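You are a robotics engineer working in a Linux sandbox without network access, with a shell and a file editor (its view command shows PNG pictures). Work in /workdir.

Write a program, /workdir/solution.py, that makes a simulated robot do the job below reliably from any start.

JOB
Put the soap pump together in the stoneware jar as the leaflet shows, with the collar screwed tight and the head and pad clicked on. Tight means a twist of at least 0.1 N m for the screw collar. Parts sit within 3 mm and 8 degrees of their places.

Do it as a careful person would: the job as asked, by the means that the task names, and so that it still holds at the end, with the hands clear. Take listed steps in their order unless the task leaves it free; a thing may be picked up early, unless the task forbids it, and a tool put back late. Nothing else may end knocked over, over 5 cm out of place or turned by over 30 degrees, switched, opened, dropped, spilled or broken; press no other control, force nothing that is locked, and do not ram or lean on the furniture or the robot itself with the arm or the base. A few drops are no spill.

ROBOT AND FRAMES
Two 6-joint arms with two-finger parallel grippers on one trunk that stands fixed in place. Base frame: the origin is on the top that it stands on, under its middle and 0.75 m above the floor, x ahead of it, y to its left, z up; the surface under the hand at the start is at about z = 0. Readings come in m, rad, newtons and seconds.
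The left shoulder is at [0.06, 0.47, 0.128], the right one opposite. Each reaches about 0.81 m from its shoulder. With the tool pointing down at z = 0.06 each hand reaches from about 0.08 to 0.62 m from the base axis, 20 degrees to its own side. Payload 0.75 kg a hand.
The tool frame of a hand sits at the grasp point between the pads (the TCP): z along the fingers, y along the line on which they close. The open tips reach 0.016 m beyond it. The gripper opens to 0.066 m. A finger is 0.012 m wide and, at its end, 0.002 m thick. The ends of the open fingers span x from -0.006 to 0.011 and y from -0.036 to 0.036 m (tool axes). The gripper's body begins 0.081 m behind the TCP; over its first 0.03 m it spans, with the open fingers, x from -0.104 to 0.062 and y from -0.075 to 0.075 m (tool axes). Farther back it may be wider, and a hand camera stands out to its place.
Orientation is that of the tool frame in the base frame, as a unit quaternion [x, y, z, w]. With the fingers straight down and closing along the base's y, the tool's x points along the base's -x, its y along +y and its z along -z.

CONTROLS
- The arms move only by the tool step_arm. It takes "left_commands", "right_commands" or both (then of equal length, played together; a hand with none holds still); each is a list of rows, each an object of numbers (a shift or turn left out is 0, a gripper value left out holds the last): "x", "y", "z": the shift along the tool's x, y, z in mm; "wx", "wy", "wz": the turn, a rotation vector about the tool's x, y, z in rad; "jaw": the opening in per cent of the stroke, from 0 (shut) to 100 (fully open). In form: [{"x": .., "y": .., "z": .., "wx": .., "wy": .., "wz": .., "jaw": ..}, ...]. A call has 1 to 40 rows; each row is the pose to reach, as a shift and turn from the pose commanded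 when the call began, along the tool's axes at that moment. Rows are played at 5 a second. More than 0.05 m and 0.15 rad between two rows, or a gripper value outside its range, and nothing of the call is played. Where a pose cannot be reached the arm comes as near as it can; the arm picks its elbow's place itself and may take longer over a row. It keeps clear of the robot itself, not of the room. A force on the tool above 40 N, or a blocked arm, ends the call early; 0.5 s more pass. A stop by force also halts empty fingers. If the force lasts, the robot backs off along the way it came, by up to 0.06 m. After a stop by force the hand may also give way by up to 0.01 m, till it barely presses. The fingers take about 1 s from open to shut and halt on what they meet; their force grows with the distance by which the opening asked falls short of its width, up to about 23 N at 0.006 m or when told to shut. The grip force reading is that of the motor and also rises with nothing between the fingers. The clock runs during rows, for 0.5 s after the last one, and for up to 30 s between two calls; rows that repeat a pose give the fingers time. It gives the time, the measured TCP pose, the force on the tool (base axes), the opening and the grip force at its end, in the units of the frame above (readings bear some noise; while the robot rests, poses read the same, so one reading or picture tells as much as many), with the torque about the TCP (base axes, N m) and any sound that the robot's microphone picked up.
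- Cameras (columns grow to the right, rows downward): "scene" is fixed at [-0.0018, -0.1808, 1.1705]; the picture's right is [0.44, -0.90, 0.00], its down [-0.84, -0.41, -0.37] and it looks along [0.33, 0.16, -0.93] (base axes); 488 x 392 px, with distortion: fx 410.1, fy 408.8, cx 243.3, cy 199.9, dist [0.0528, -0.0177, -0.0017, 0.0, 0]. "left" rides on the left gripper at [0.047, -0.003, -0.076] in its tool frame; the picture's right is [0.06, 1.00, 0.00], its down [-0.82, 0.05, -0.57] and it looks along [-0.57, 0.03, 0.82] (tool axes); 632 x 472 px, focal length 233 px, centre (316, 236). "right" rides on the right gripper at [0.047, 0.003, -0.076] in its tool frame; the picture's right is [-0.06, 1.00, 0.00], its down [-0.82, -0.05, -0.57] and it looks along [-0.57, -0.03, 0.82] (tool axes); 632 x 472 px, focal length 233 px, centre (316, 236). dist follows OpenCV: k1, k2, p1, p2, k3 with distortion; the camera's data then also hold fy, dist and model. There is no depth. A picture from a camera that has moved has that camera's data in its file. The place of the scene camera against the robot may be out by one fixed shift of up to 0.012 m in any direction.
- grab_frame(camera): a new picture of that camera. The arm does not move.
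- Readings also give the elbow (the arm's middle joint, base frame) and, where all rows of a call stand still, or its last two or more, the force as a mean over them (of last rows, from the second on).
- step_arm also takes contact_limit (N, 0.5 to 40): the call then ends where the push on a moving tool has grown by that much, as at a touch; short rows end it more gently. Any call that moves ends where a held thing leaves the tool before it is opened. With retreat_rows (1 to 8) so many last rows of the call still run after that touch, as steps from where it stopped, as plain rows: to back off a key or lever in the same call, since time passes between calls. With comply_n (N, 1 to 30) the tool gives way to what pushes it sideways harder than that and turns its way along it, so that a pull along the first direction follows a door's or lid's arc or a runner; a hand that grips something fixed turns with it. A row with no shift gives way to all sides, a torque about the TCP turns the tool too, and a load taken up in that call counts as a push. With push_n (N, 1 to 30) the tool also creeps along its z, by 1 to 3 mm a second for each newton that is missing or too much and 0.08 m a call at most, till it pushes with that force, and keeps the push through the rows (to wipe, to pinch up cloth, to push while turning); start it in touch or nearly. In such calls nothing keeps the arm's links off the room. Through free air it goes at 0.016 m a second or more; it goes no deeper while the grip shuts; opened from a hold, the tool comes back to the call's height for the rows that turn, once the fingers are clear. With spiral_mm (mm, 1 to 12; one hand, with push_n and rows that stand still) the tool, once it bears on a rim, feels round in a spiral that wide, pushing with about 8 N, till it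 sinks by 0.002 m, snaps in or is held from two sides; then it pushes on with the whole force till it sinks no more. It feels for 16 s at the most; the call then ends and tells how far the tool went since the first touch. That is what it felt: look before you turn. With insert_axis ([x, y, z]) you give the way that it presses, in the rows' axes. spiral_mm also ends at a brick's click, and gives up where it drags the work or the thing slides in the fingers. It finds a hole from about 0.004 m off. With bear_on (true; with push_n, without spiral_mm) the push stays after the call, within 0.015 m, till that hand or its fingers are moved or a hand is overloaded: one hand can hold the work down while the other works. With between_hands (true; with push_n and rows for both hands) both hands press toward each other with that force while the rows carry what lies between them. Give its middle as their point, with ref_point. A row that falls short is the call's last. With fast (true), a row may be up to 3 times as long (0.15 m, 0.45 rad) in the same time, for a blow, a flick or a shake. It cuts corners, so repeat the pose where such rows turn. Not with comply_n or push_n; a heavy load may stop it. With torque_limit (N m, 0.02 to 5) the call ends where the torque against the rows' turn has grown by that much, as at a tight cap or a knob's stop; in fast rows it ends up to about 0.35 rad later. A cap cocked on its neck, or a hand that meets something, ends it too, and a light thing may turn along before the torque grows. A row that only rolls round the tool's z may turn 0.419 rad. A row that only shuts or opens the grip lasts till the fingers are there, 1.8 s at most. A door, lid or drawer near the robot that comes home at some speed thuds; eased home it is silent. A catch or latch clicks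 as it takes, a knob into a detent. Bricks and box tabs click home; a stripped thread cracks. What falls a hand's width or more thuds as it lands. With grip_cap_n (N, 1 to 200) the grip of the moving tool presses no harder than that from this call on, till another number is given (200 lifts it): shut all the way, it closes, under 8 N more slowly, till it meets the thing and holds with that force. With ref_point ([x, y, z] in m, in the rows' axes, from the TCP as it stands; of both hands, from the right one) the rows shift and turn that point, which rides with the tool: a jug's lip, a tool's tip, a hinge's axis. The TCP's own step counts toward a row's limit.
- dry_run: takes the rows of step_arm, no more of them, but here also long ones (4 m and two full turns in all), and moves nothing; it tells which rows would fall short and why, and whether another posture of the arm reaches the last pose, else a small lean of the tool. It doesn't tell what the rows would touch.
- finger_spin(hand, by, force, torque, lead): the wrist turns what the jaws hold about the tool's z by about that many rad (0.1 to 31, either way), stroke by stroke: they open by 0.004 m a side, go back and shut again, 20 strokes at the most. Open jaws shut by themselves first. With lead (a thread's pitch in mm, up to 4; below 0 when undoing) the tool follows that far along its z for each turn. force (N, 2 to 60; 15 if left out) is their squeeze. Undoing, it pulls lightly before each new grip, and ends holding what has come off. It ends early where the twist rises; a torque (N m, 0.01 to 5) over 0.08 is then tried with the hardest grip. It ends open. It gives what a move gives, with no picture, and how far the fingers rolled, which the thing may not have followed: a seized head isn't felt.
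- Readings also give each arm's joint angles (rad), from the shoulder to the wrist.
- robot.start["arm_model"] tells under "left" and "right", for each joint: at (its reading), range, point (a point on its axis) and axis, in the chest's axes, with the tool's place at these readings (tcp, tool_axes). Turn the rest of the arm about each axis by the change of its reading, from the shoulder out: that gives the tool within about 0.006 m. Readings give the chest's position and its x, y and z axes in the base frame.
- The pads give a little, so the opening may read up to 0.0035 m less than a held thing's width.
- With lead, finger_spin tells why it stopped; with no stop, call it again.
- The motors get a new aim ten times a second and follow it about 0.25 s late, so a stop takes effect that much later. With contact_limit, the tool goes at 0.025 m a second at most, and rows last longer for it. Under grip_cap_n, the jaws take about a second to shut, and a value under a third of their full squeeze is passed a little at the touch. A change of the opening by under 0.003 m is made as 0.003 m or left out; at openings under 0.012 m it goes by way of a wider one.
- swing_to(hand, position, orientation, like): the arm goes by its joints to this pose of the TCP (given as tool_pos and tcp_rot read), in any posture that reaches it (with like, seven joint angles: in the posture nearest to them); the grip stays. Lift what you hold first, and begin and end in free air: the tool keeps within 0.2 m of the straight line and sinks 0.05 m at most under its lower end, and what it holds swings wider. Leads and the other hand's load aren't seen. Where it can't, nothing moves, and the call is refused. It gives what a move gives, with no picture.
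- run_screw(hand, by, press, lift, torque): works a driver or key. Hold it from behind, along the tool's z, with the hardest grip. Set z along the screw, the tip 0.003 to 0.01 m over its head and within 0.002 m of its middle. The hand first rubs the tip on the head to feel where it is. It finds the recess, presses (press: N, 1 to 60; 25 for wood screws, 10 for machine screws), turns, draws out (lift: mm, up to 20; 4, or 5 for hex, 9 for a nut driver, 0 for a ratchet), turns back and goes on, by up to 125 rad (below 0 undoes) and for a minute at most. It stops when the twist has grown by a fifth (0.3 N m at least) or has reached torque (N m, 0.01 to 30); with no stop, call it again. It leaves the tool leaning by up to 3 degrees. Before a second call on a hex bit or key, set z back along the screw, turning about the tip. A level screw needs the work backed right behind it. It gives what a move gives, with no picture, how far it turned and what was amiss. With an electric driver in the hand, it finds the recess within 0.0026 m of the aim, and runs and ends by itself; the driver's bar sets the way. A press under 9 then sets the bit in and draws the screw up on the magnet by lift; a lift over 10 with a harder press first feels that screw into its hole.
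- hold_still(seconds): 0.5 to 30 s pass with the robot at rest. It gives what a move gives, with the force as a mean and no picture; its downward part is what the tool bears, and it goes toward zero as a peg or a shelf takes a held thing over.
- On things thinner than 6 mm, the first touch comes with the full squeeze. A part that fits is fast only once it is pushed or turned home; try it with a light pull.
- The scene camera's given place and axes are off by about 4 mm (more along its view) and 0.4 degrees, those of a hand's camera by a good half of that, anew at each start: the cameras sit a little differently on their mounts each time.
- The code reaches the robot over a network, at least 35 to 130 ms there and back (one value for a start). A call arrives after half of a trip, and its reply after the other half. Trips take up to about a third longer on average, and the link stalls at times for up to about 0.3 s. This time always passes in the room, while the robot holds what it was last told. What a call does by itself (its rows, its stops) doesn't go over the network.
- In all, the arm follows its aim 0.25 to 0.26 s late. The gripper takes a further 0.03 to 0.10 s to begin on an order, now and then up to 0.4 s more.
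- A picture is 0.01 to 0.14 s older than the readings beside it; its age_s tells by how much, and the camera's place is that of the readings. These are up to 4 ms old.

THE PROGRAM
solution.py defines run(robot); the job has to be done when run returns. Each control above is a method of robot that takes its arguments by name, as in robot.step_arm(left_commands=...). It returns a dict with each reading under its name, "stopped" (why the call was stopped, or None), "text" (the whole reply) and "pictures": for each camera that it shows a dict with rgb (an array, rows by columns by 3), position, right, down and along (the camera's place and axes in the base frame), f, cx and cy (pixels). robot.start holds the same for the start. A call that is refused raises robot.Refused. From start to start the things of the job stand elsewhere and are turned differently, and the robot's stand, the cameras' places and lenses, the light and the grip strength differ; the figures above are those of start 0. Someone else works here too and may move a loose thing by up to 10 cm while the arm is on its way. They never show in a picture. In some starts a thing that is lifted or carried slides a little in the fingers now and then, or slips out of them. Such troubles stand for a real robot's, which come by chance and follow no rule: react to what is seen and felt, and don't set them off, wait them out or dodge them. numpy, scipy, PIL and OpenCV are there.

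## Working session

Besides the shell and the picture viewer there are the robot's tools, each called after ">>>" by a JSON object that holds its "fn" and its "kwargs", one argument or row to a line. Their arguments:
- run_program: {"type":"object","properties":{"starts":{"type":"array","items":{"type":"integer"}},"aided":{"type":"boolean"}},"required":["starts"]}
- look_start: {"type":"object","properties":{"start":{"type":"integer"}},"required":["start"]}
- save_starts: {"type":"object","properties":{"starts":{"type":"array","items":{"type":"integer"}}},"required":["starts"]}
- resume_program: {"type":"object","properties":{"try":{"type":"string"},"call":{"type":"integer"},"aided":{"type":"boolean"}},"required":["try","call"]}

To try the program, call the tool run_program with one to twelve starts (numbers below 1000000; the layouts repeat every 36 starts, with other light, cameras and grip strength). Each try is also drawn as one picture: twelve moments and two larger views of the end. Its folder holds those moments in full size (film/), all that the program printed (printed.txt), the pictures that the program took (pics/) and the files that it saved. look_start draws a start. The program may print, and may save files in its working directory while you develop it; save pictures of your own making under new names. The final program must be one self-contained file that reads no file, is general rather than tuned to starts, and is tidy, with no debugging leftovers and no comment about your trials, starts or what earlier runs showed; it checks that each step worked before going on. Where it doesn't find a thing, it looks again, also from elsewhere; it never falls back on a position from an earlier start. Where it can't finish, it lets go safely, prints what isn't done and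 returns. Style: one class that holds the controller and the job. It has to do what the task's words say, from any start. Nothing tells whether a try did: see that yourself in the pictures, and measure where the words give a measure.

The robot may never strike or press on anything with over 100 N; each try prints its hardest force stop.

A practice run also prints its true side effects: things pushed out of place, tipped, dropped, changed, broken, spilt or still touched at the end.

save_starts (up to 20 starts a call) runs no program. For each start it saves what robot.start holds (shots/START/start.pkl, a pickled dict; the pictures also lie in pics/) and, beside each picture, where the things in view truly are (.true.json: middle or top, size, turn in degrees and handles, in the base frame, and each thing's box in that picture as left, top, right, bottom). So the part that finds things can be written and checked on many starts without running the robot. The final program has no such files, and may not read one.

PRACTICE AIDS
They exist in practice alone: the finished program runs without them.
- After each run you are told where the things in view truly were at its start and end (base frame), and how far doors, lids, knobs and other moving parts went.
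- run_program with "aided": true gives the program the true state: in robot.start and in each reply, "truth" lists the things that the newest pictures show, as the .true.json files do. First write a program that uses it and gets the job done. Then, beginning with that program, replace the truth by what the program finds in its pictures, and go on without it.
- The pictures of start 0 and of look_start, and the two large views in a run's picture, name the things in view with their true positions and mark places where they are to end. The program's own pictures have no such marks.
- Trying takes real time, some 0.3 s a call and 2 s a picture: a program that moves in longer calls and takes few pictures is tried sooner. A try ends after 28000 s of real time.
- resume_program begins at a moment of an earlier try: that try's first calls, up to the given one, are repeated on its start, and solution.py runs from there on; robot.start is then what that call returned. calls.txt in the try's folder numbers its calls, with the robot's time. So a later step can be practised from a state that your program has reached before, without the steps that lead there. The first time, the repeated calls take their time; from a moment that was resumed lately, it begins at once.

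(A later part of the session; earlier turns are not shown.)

```bash
cd /workdir; ls; wc -l src/*.py; cat src/job.py
```

```text
candidate_045.py
fallback_030.py
final_candidate.py
pics
runs
shots
solution.py
src
src_026
src_031
src_040
src_042
src_old
start0
tools
view
   302 src/arm.py
   161 src/dev.py
    36 src/devlib.py
    85 src/exp.py
   328 src/find.py
   364 src/geom.py
   583 src/job.py
   110 src/parts.py
  1969 total
from find import *
class Job(Find):
#--
    # ------------------------------------------------------------ planning grasps

    def over_jar(self, height, yaw=0):
        return pose(self.jar.T[:3, 3] + UP * height) @ turned(yaw)

    def base_of(self, part):
        return self.parts.get(part.base, self.jar)

    def mouth_of(self, part):
        """The middle of the top of what the part goes into or onto."""
        return apply(self.base_of(part).T, UP * self.base_of(part).height)

    def reach_costs(self, tools):
        """How awkward each series of tool poses (along the first axis) is for the arm; infinite if out of reach."""
        q = self.joints_for(tools)
        comfort = np.where(np.ptp(q, axis=0).max(-1) < 1, self.comfort(q).min(0), -1)
        cost = 4 * np.maximum(.15 - comfort, 0) + .2 * np.abs(q[0, ..., 3]) + .03 * np.abs(q[0] - self.q).sum(-1)
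        return np.where(comfort > 0, cost + 40 * self.overhang(tools[-1]), np.inf)

    def placing_costs(self, part, hold, yaws):
        """For each yaw, how awkward it is to set the part on the jar in a given hold."""
        ends = [[pose(self.mouth_of(part) + UP * height) @ turned(yaw) @ hold for yaw in yaws] for height in (.014, -part.lead)]
        return self.reach_costs(np.array(ends))

    def building_costs(self, part):
        """For each style of hold, how awkward it is to build the part in with it.

        The spring is held from above or from the side, as its coils hide how it sits in a slanted hold."""
        if part.name == 'ball':
            return np.zeros(len(part.leans))
        tools = pose(self.mouth_of(part) - UP * max(part.lead - 6 * MM, .7 * part.lead)) @ part.holds[0]
        slanted = (np.abs(np.abs(part.leans) - .8) < .4) & (part.name == 'spring' and part.tries < 4)
        clear = (self.clearance(tools, part.width + .01, self.built(part)) > 0) & (np.abs(part.leans) < 1.6) & ~slanted
        by_lean = {lean: self.placing_costs(part, hold, angles(15)).min() for lean, hold in dict(zip(part.leans[clear], part.holds[0, clear])).items()}
        return np.array([by_lean[lean] + 1.5 * lean ** 2 + max(-lean, 0) if fits else np.inf for lean, fits in zip(part.leans, clear)])

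    def grasp_costs(self, part, T):
        """For each hold, how awkward it is to take or leave the part at pose T with it."""
        tools = T @ part.holds
        slant = np.pi - tilt(tools)
        costs, usable = np.full(slant.shape, np.inf), (slant < 1.05) & ~part.fouls
        tools, slant = tools[usable], slant[usable]
        cost = self.reach_costs(np.array([tools @ HOVER, raised(tools, .05), tools])) + slant ** 2
        things = self.known(part) + [variant(part, T)] * (not part.aside)
        reached = np.isfinite(cost)
        ways = [tools[reached] @ pose(-UP * back) for back in (0, .015, .035)] + [raised(tools[reached], .02)]
        room = np.min([self.clearance(way, self.opening_for(part), things) for way in ways], 0)
        cost[reached] += np.where(room > -np.clip(part.tries, 1, 4) * MM, np.maximum(2.5 * MM - room, 0) / (2 * MM), np.inf)
        costs[usable] = cost
        return costs + .3 * part.shallow + .2 * part.tries * part.luck

    @staticmethod
    def opening_for(part):
        return part.width + (9 if part.aside else 12) * MM

    def plan_grasp(self, part):
        """The hold in which to take the part; also where to set it down again, if that hold won't do for building."""
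        poses, building = self.like_poses(part, part.T), self.building_costs(part)
        taking = np.array([self.grasp_costs(part, T) for T in poses])
        costs, rest = taking + building, None
        for spot in self.free_spots(part):
            if np.isinf(costs.min()):
                plans = [self.plan_regrasp(part, taking, building, self.laid(part, turn, spot)) for turn in self.ways_to_rest(part)]
                costs, rest = min(plans, key=lambda plan: plan[0].min())
        if np.isinf(costs.min()):
            raise RuntimeError('the %s cannot be grasped where it lies' % part.name)
        way, spin, style = np.unravel_index(costs.argmin(), costs.shape)
        part.T = poses[way]
        return part.holds[spin, style], rest

    def plan_regrasp(self, part, taking, building, T):
        """Costs of the first holds and the best one's tool pose for letting go, if the part is set down at T to be grasped anew."""
        leaving = self.grasp_costs(part, T)
        both = taking + (leaving if part.keyed else leaving.min(0))
        _, spin, style = np.unravel_index(both.argmin(), both.shape)
        return both + (leaving + building).min(), T @ part.holds[spin if part.keyed else leaving[:, style].argmin(), style]

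    def ways_to_rest(self, part):
        """Turns in which the part may be set down: upright unless it is slender, on its side unless it is flat."""
        upright = [turned(spin) for spin in angles(90 if part.keyed else 360)] * (part.name not in ('tube', 'barrel', 'head'))
        lying = [turned(spin) @ turned(side, 0) for spin in angles(60) for side in (np.pi / 2, -np.pi / 2)[:1 + part.keyed]]
        return upright + lying * (part.name not in ('ball', 'seal', 'pad'))

    def free_spots(self, part):
        """Places on the board with room for setting the part down, the handiest first."""
        spots = apply(self.board.T, np.mgrid[-.1:.101:.01, -.16:.161:.01, .01:.011].reshape(3, -1).T)
        room = gap_to(self.known(part)[1:] + [Record(shape=BOARD[1:], T=self.board.T)], spots)
        value = (np.minimum(room, .045) + .3 * np.minimum(gap_to([self.jar], spots + UP * .03), .08)
                 - .1 * np.abs(np.linalg.norm(spots - self.pivots[1], axis=1) - .38))
        return [spots.reshape(21, 33, 3)[index] for index in peaks(value.reshape(21, 33), 3, 4)]

    # ------------------------------------------------------------ taking and leaving

    def fetch(self, part):
        """Pick the part up in a hold in which it can be built in."""
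        for attempt in range(7):
            if part.T is None:
                self.locate(part)
            hold, rest = self.plan_grasp(part)
            planned, middle = part.T @ hold, apply(part.T, part.middle)
            if hidden := self.blocked(planned @ HOVER, middle):
                view = self.look_at(middle, .04, (.3, .55))
            else:
                self.hover(part, planned)
                view = self.look()
            self.check_jar(view)
            if not self.confirm(part, view):
                part.since = self.looks - 1
                self.locate(part)
            elif (np.abs(offset(part.T @ hold, planned)) < np.repeat([3 * MM, .15], 3) * (1 + attempt / 4)).all():
                if hidden:
                    self.hover(part, part.T @ hold)
                self.grasp(part, hold)
                if rest is None:
                    return
                self.set_down(rest)
        raise RuntimeError('the %s could not be picked up' % part.name)

    def hover(self, part, tool):
        self.jaw = self.opening_for(part) / FULL_OPENING * 100
        self.travel(tool @ HOVER)

    def grasp(self, part, hold):
        tool = part.T @ hold
        self.follow(self.line_to(tool @ pose(-UP * .015)))
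        self.move(tool, 1.1 * MM, 1, 4)
        self.set_jaw(0)
        part.since, part.on_jar, self.held = self.looks, False, part
        part.grip = inv(self.tool) @ part.T
        part.grip[1] = inv(hold)[1]
        u, _, v = np.linalg.svd(part.grip[:3, :3])
        part.grip[:3, :3] = u @ v
        if part.name == 'ball':
            part.grip = pose(apply(part.grip, part.middle)) @ TOOL_DOWN @ pose(-part.middle)
        if not self.holds(part):
            raise RuntimeError('the fingers missed the %s' % part.name)
        self.move(raised(self.tool, .05))

    def set_down(self, tool):
        self.travel(raised(tool, .03))
        self.move(raised(tool, MM), 1.5 * MM, 1, 3)
        self.let_go()

    def put_away(self):
        """Set the held part down on a free place of the board, in whichever way its hold allows."""
        part = self.held
        for spot in self.free_spots(part):
            tools = np.array([self.laid(part, turn @ turned(spin), spot) for turn in self.ways_to_rest(part)
                              for spin in angles(360 if part.keyed else 30)]) @ inv(part.grip)
            costs = self.reach_costs(np.array([raised(tools, .03), tools])) + (np.pi - tilt(tools)) ** 2
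            costs[self.clearance(tools, self.opening_for(part)) < -MM] = np.inf
            if np.isfinite(costs.min()):
                return self.set_down(tools[costs.argmin()])
        raise RuntimeError('there is no place for the %s' % part.name)

    def let_go(self):
        """Open the fingers and draw them back."""
        part, tool = self.held, self.tool
        part.T, part.since, self.held = tool @ part.grip, self.looks, None
        self.set_jaw(self.opening_for(part))
        self.withdraw(tool)

    def withdraw(self, tool):
        """Draw the fingers back along their length until they are well clear, as far as that is in reach."""
        ways = np.array([tool @ pose(-UP * back) for back in np.arange(.01, .081, .01)])
        path = self.joints_for(ways, self.q)
        reached = np.cumprod(self.comfort(path) > -.07).sum()
        beside = np.cumprod(self.clearance(ways, FULL_OPENING / 8) < .01).sum()
        if reached:
            self.follow(path[:min(reached, max(beside + 1, 2))])

    def fit_held(self, view):
        """Measure how the part sits in the fingers; it may have slid."""
        part, pinch = self.held, view.tool @ pose(TIP - UP * 4 * MM)
        turn = (part.name != 'ball') + 1e-4
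        T, others = view.tool @ part.grip, self.built()
        firm = spread_about(pinch, [.5 * MM, .25 * MM, .25 * MM, .005 * turn, .02 * turn, .02 * turn], T)
        loose = spread_about(pinch, [3 * MM, .7 * MM, 3 * MM, .02 * turn, .2 * turn, .1 * turn], T)
        fits = [fit(variant(part, T), [view], firm, others, (4, 2), 2)]
        fits += [fit(variant(part, nudged(T, step)), [view], loose, others, spacing=2)
                 for step in self.random.multivariate_normal(np.zeros(6), loose, 12)]
        for guess in fits:
            guess.score += self.colour_contrast(guess, [view], others)
        part.grip = inv(view.tool) @ preferred(fits[0], fits[1:], .1).T

    # ------------------------------------------------------------ setting parts on the jar

    def put_on(self, part):
        """Carry the held part to the jar, measure it and its base side by side, lead it in and let go."""
        yaws = self.front + angles(10, -180, 180)
        costs = self.placing_costs(part, inv(part.grip), yaws) + self.random.random(len(yaws)) * .3
        if part.keyed:
            costs += np.minimum(np.abs(yaws - self.front) * 8, 1.5)
        if np.isinf(costs.min()):
            raise RuntimeError('the %s cannot be built in as it is held' % part.name)
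        turn, part.clicks = turned(yaws[costs.argmin()]), self.clicks
        self.travel(self.beside_mouth(part, turn))
        view = self.look()
        self.check_jar(view)
        self.fit_held(view)
        base = self.base_of(part)
        if base is not self.jar:
            others = self.built(base) + [variant(part, view.tool @ part.grip)]
            fits = [fit(variant(base, T), [view], [.4 * MM] * 3 + [.02] * 3, others, (5, 3, 2), 2)
                    for T in [base.T, *self.leaning(base, base.T, [.06])]]
            base.T = preferred(fits[0], fits[1:], .06).T
        self.lead_in(part, turn)
        part.on_jar, part.pressed, part.turns, part.tight = True, 0, 0, False
        self.let_go()

    @staticmethod
    def leaning(part, T, leans):
        """Poses in which the piston, which can rock in the barrel, leans so far from T to all sides."""
        return [nudged(raised(T, .01 * lean), (0, 0, 0, lean * np.cos(side), lean * np.sin(side), 0))
                for lean in leans for side in angles(45) if part.name == 'piston']

    def beside_mouth(self, part, turn):
        """Tool pose that holds the part a little above and beside its base, where it hides the least of that."""
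        mouth = self.mouth_of(part)
        rim = mouth + circle_points(8 * MM if part.base == 'piston' else .016, 30)
        places = np.array([pose(mouth + (far * np.cos(angle), far * np.sin(angle), .012)) @ turn
                           for far in (.015, .025, .035) for angle in angles(30)])
        tools, costs = places @ inv(part.grip), []
        for T, tool in zip(places, tools):
            eye, hand = apply(tool, MOUNT[:3, 3]), Record(shape=finger_shape(self.opening, 2), T=tool)
            hidden = np.isfinite(hits([variant(part, T), hand], eye, unit(rim - eye)))
            costs.append(hidden.mean() + 10 * np.linalg.norm(T[:3, 3] - mouth))
        return tools[np.argmin(costs + 5 * (self.comfort(self.joints_for(tools)) < 0) + 5 * (self.clearance(tools, self.opening) < .005))]

    def lead_in(self, part, turn):
        """Lower the held part step by step; where it stands on a rim, lift it a little and try just beside.

        The tries spread most along the finger pads, as the picture shows the part's place least well that way.
        A part that binds farther on is left there to be pressed down, since lifting it would draw its base out."""
        mouth, hold = self.mouth_of(part), inv(part.grip)
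        drift, across = (self.jar.T[:3, 3] - mouth) * (1, 1, 0), (turn @ hold)[:3, 1]

        def tool_at(depth, jams=0):
            beside = np.sqrt(jams) * MM * (1.1 * np.cos(2.4 * jams) * np.cross(across, UP) + .5 * np.sin(2.4 * jams) * across)
            return pose(mouth - UP * depth + drift * np.clip(depth / .03, 0, 1) + beside) @ turn @ hold

        depths = part.lead - np.arange(7) * MM
        room = self.clearance(np.array([tool_at(depth) for depth in depths]), self.opening_for(part), self.built())
        lead = depths[np.argmax(np.r_[room[:-1] > .5 * MM, True])]
        self.move(tool_at(-9 * MM))
        self.move(tool_at(-2.5 * MM), part.aim)
        goal, jams = -MM, 0
        while jams < (4 if part.base == 'piston' else 8):
            goal = min(min(goal + 5 * MM, lead) if goal < lead else goal + 3 * MM, max(goal + MM, self.depth_of(part) + 6.5 * MM))
            self.follow(self.line_to(tool_at(goal, jams), 3 * MM), free=False)
            if goal - self.depth_of(part) > 5.5 * MM and part.force and not part.aside and self.depth_of(part) > MM:
                self.shove(part, lambda depth: tool_at(depth, jams), lead)
            if self.depth_of(part) > lead - 1.5 * MM:
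                return
            if goal - self.depth_of(part) > 5.5 * MM:
                if part.press is not None and self.depth_of(part) > (6 if part.base == 'piston' else 14) * MM:
< truncated lines 287-323 >
...rror('the %s is out of reach' % part.name)
        return tools[1, costs.argmin()]

    def bearing_down(self, start, force):
        """Aim at which the hand bears down with about a force, where it has got to on the vertical through joint angles start."""
        tool = self.chain(start).tool
        q = self.joints_for(raised(tool, (self.tool - tool)[2, 3]), start)
        jacobian = self.chain(q).jacobian
        way = np.clip(np.linalg.solve(jacobian, -np.eye(6)[2]), -1, 1)
        return q - self.lag.mean(0) - way * (self.lag[1] - self.lag[0]) / 2 - jacobian[2] * force / JOINT_STIFFNESS

    def press(self, part):
        """Press the part home with the finger tips, or in their grip, harder and harder until it clicks or sits."""
        opening, height = part.press
        gripped = not part.force
        tool = self.upright_tool(part, apply(part.T, UP * height)) @ pose(-TIP)
        seat = self.over_jar(part.seat + height)[2, 3] + (1.8 - 3 * part.pressed) * MM
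        self.come_over(tool, opening)
        if gripped:
            self.take_on_axis(part, tool)
        else:
            self.move(raised(tool, part.height - height + 2.5 * MM), MM)
            self.follow(self.line_to(tool), free=False)
        start = self.joints_for(tool, self.q)
        for force in np.arange(3, 40, 3.5):
            aim = self.bearing_down(start, force)
            going = self.send(list(np.linspace(self.aim, aim, 4)[1:]) + [aim] * 2)
            home = self.clicks > part.clicks if part.snaps else self.push > 12 and apply(self.tool, TIP)[2] < seat
            if home or not going or self.push > (part.force or 12) + 2 * min(part.pressed, 2):
                break
        part.T, part.pressed = raised(part.T, min((self.tool - tool)[2, 3], 0)), part.pressed + 1
        if gripped:
            self.relax()
            self.set_jaw(opening)
        self.withdraw(raised(tool, (self.tool - tool)[2, 3]))

    def come_over(self, tool, opening):
        """Bring the fingers, opened so far, straight over a tool pose and above all that is on the jar."""
        top = max(apply(thing.T, thing.outline)[:, 2].max() for thing in self.built()[1:])
        self.jaw = opening / FULL_OPENING * 100
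        self.travel(raised(tool, top + .01 - apply(tool, TIP)[2]))

    def straighten(self, part):
        """Bring a part that leans out of the barrel's mouth upright between the fingers."""
        axis = self.mouth_of(part) + UP * (5 if part.sunk else 13) * MM
        tool = self.upright_tool(part, axis) @ pose(-TIP)
        astride = pose((apply(part.T, UP * part.height) - axis) * (.5, .5, 0)) @ tool
        self.come_over(astride, FULL_OPENING)
        self.move(astride)
        self.take_on_axis(part, tool)
        part.T, part.pressed = self.over_jar(part.seat + .01), 0
        self.set_jaw(self.opening_for(part))
        self.withdraw(self.tool)

    def take_on_axis(self, part, tool):
        """Close the fingers on a part on the jar, with the wrist's roll axis along the part's."""
        self.move(tool, .7 * MM)
        self.set_jaw(0)
        if not self.holds(part):
            raise RuntimeError('the fingers missed the %s' % part.name)

    def rolled(self, aim, roll):
        """The aim with the wrist's last joint led to a roll."""
        return np.r_[aim[:5], roll - self.lag[int(roll > self.q[5]), 5]]

    def twist_at(self, aim):
        """Turn on to an aim; gives the torque that then acts against turning clockwise."""
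        if not self.send(self.spaced([aim])):
            raise RuntimeError('the wrist was stopped: %s' % self.reading['stopped'])
        return self.reading['left_ft_torque'][2]

    def around_collar(self, part, roll=None):
        """Joint angles at which the fingers stand around the collar; left free, the roll lets them set it upright."""
        q = self.joints_for(self.upright_tool(part, np.r_[self.jar.T[:2, 3], part.T[2, 3] + .014 + TIP[2]]))
        q[5] = roll or (WIDEST_ROLL - (WIDEST_ROLL - q[5]) % np.pi if tilt(part.T) > .05 else WIDEST_ROLL)
        return q

    def screw(self, part):
        """Turn the collar down stroke by stroke, seeing each time where the jar stands, until it is tight."""
        opening, q = self.opening_for(part) + 4 * MM, self.around_collar(part)
        self.jaw = opening / FULL_OPENING * 100
        self.travel(raised(self.chain(q + np.eye(6)[5] * .2).tool, .055))
        free = [self.twist_at(self.rolled(self.aim, roll)) for roll in self.q[5] - .1 * np.arange(1, 6)]
        for _ in range(5):
            self.follow(self.line_to(self.chain(q).tool) if abs(q[5] - self.q[5]) < 1 else [q])
            self.check_jar(self.look())
            q = self.around_collar(part, q[5])
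            self.take_on_axis(part, self.chain(q).tool)
            height, part.tight = self.tool[2, 3], self.stroke(q, free)
            part.T = self.over_jar(max((part.T - self.jar.T)[2, 3] + self.tool[2, 3] - height, part.seat))
            self.relax()
            self.set_jaw(opening)
            self.doubt_jar(2 * MM)
            if part.tight:
                break
            q = self.around_collar(part, WIDEST_ROLL)
        part.pressed += 1
        self.withdraw(self.tool)

    def stroke(self, start, free):
        """Turn on in small steps, bearing down so that the jar stays put; tells whether the twist rose well over the free ones."""
        roll, rises = self.q[5], 0
        while roll > .1 - WIDEST_ROLL - rises and rises < 2:
            roll -= .05 if rises else .2
            twist = self.twist_at(self.rolled(self.bearing_down(start, 5), roll))
            rises = rises + 1 if twist > np.median(free) + TIGHT_TWIST else 0
            free += [twist] * (not rises)
        return rises > 0

    def turn_to_front(self, part):
        """Take the sleeve or the head from above and turn it to the jar's front; the sleeve is taken low, clear of the head."""
        angle, opening = wrapped(self.front - heading(part.T)), self.opening_for(part)
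        tool = self.upright_tool(part, apply(part.T, UP * ((-3 if part.name == 'sleeve' else 19) * MM + TIP[2])), angle)
        self.come_over(tool, opening)
        self.take_on_axis(part, tool)
        start, aim = self.q[5], self.rolled(self.q - self.lag.mean(0), self.q[5] + angle)
        self.send(self.spaced([aim]) + [aim])
        part.T, part.turns, self.front_seen = part.T @ turned(self.q[5] - start), part.turns + 1, False
        self.relax()
        self.set_jaw(opening)
        self.withdraw(self.tool)
        self.find_front()

    # ------------------------------------------------------------ checking

    def inspect(self, part):
        """Look at the part on the jar from two sides and note its pose; tells whether it is there."""
        if part.sunk:
            return self.inspect_sunk(part)
        self.check_jar(first := self.look())
        side = apply(turned(heading(part.T) + self.random.choice((-.8, .8))), np.eye(3)[0])[:2] if part.keyed else None
        self.check_jar(second := self.look_at(self.over_jar(part.seat + part.height)[:3, 3], .04, (.6, -.6), side))
        guess = self.fit_on_jar(part, [first, second])
        shown = guess.edges > .35 and guess.contrast > .12 and guess.edges + guess.contrast > .62
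        part.T = guess.T if shown else part.T
        return shown

    def inspect_sunk(self, part):
        """Look down the barrel: a part has sunk if the bore looks different now, but is cocked if it covers the flange."""
        view, mouth = self.look_into_barrel(), self.mouth_of(part)
        cover = self.likeness(view, project(view, mouth + circle_points(14.5 * MM)[None]), part.colour)[0]
        if np.sort(cover)[-3] > .3:
            part.T = pose(mouth - UP * 6 * MM, np.cross(UP, unit(cover @ circle_points(1))) * .6)
            return True
        bore = self.bore_profile(view)
        shown = np.abs(bore - self.bore).max() > .15
        part.T, self.bore = self.over_jar(part.seat), bore if shown else self.bore
        return shown

    def fit_on_jar(self, part, views):
        """The best fit of the part at any height over its seat; a tab or spout is sought all round, where the most edges show."""
        def fitted(T):
            lean = min(MM / part.height, .05)
            return self.match(part, T, views, (.5 * MM, .5 * MM, 2.5 * MM), (lean, lean, .1), (6, 3, 2), False)

        seat = pose(np.r_[self.base_of(part).T[:2, 3], self.over_jar(part.seat)[2, 3]]) @ turned(heading(part.T))
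        guess = best_of(fitted(raised(seat, rise)) for rise in np.linspace(0, np.clip((part.T - seat)[2, 3], 0, .06), 4))
        if part.keyed:
            return max((fitted(guess.T @ turned(spin)) for spin in angles(8)), key=lambda guess: (guess.edges - .35) * guess.seen)
        leaning = [self.match(part, T, views, 2 * MM, .1, resting=False) for T in self.leaning(part, seat, (.1, .25, .5, .8))]
        return preferred(guess, leaning, .06)

    def look_into_barrel(self):
        view = self.look_at(self.mouth_of(self.parts['tube']), .04, (0.,))
        self.check_jar(view)
        return view

    def fell_off(self, part):
        """Tells whether the part, which is not seen on the jar, lies on the table."""
        placed, part.on_jar, part.since = part.T, False, self.looks - 2
        with suppress(RuntimeError):
            self.locate(part, 6)
            return True
        part.T, part.on_jar = placed, True
        return False

    def finish(self, part):
        """Do the next thing that the part needs after it is set on the jar; tells whether it needed nothing more."""
        rise = part.T[2, 3] - self.over_jar(part.seat)[2, 3]
        if part.snaps:
            home = self.clicks > part.clicks or part.pressed > 1 and rise < 1.2 * MM
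        else:
            slack = min(part.pressed, 2)
            home = rise < (1.6 + .6 * slack) * MM and tilt(part.T) < .06 + .03 * slack and (slack or not part.force)
        if part.keyed and not self.front_seen:
            self.find_front()
        elif part.keyed and abs(wrapped(self.front - heading(part.T))) > np.radians(3 + min(part.turns, 2)):
            self.turn_to_front(part)
        elif part.name == 'collar' and not (home and part.tight):
            self.screw(part)
        elif part.base == 'barrel' and part is self.built()[-1] and tilt(part.T) > .1:
            self.straighten(part)
        elif not home:
            self.press(part)
        else:
            return True
        return False

    # ------------------------------------------------------------ the job

    def begin(self):
        """Find the board and the jar, calibrate the arm by them, and find the parts."""
        scene = self.find_board(make_view(self.robot.start['pictures']['scene']))
        self.board, self.jar = Record(name='board', shape=BOARD, T=scene.board.T), Record(name='jar', shape=JAR, T=scene.jar.T, height=.118)
        self.given_mount = inv(self.chain(self.q, False).tool) @ make_view(self.robot.start['pictures']['left']).T
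        self.swing(self.best_overview(0)[1])
        for _ in range(7):
            with suppress(RuntimeError):
                self.survey()
        self.mount, self.jar.T = self.find_mount(self.views), scene.jar.T
        self.begin_calibration()
        for view in self.views:
            self.calibrate(view)
        self.white = self.board_colour(self.views[0])
        with suppress(RuntimeError):
            self.check_jar(self.views[-1])
        for part in sorted(self.parts.values(), key=lambda part: part.colour in ('black', 'steel')):
            with suppress(RuntimeError):
                self.locate(part, 4)

    def assemble(self, part):
        """Build one part in, going back as far as need be whenever something goes wrong; tells whether it was seen to be home."""
        for _ in range(12):
            try:
                if part.keyed and not self.front_seen:
                    self.find_front()
                if part.sunk and self.bore is None:
                    self.bore = self.bore_profile(self.look_into_barrel())
                if not part.on_jar and not self.held:
                    self.fetch(part)
                if self.held:
                    self.put_on(part)
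                for _ in range(8):
                    seen = self.inspect(part) or self.inspect(part)
                    if not seen and self.fell_off(part):
                        raise RuntimeError('the %s fell off' % part.name)
                    if self.finish(part):
                        return seen
                return False
            except (RuntimeError, ValueError, self.robot.Refused) as trouble:
                print('Trying again, as %s.' % trouble)
                with suppress(RuntimeError, ValueError, self.robot.Refused):
                    self.recover(part)
        raise RuntimeError('the %s could not be built in' % part.name)

    def recover(self, part):
        """Get clear after a step went wrong; a part that has left the fingers is sought on the jar first if it was near."""
        part.tries, part.luck = part.tries + 1, self.random.random(part.fouls.shape)
        self.send([self.aim] * 4)
        if self.held and self.holds(part):
            self.follow(self.way_up(self.q, self.tool[2, 3] + .05))
            if part.tries % 2 == 0:
                self.put_away()
                if part.base in self.parts:
                    self.assemble(self.base_of(part))
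            return
        lost, self.held = self.held, None
        if lost:
            part.T, part.since = self.tool @ part.grip, self.looks
        if self.opening < self.opening_for(part) and (lost or self.jaw == 0):
            self.set_jaw(max(self.opening + 8 * MM, self.opening_for(part)))
        self.withdraw(self.tool)
        if lost:
            part.on_jar = np.linalg.norm((part.T - self.jar.T)[:2, 3]) < .04 and self.inspect(part)
            if not part.on_jar:
                self.locate(part)

    def leave(self):
        """Set down whatever is in the hand and lift the hand clear."""
        if self.held:
            with suppress(RuntimeError, ValueError):
                self.put_away()
        self.follow(self.way_up(self.q, .3))

    def run(self):
        """The sleeve and the head are gone over a second time, as turning the one may take the other along."""
        names = list(self.parts)
        done = dict.fromkeys(names, False)
        try:
            self.begin()
            for name in names[:-1] + names[-3:]:
                done[name] = self.assemble(self.parts[name])
        except (RuntimeError, ValueError, self.robot.Refused) as trouble:
            print('Giving up, as %s.' % trouble)
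        with suppress(RuntimeError, ValueError, self.robot.Refused):
            self.leave()
        left = [name for name in names if not done[name]]
        print('Not done, or not seen to be home: %s.' % ', '.join(left) if left else 'The soap pump is put together.')
```

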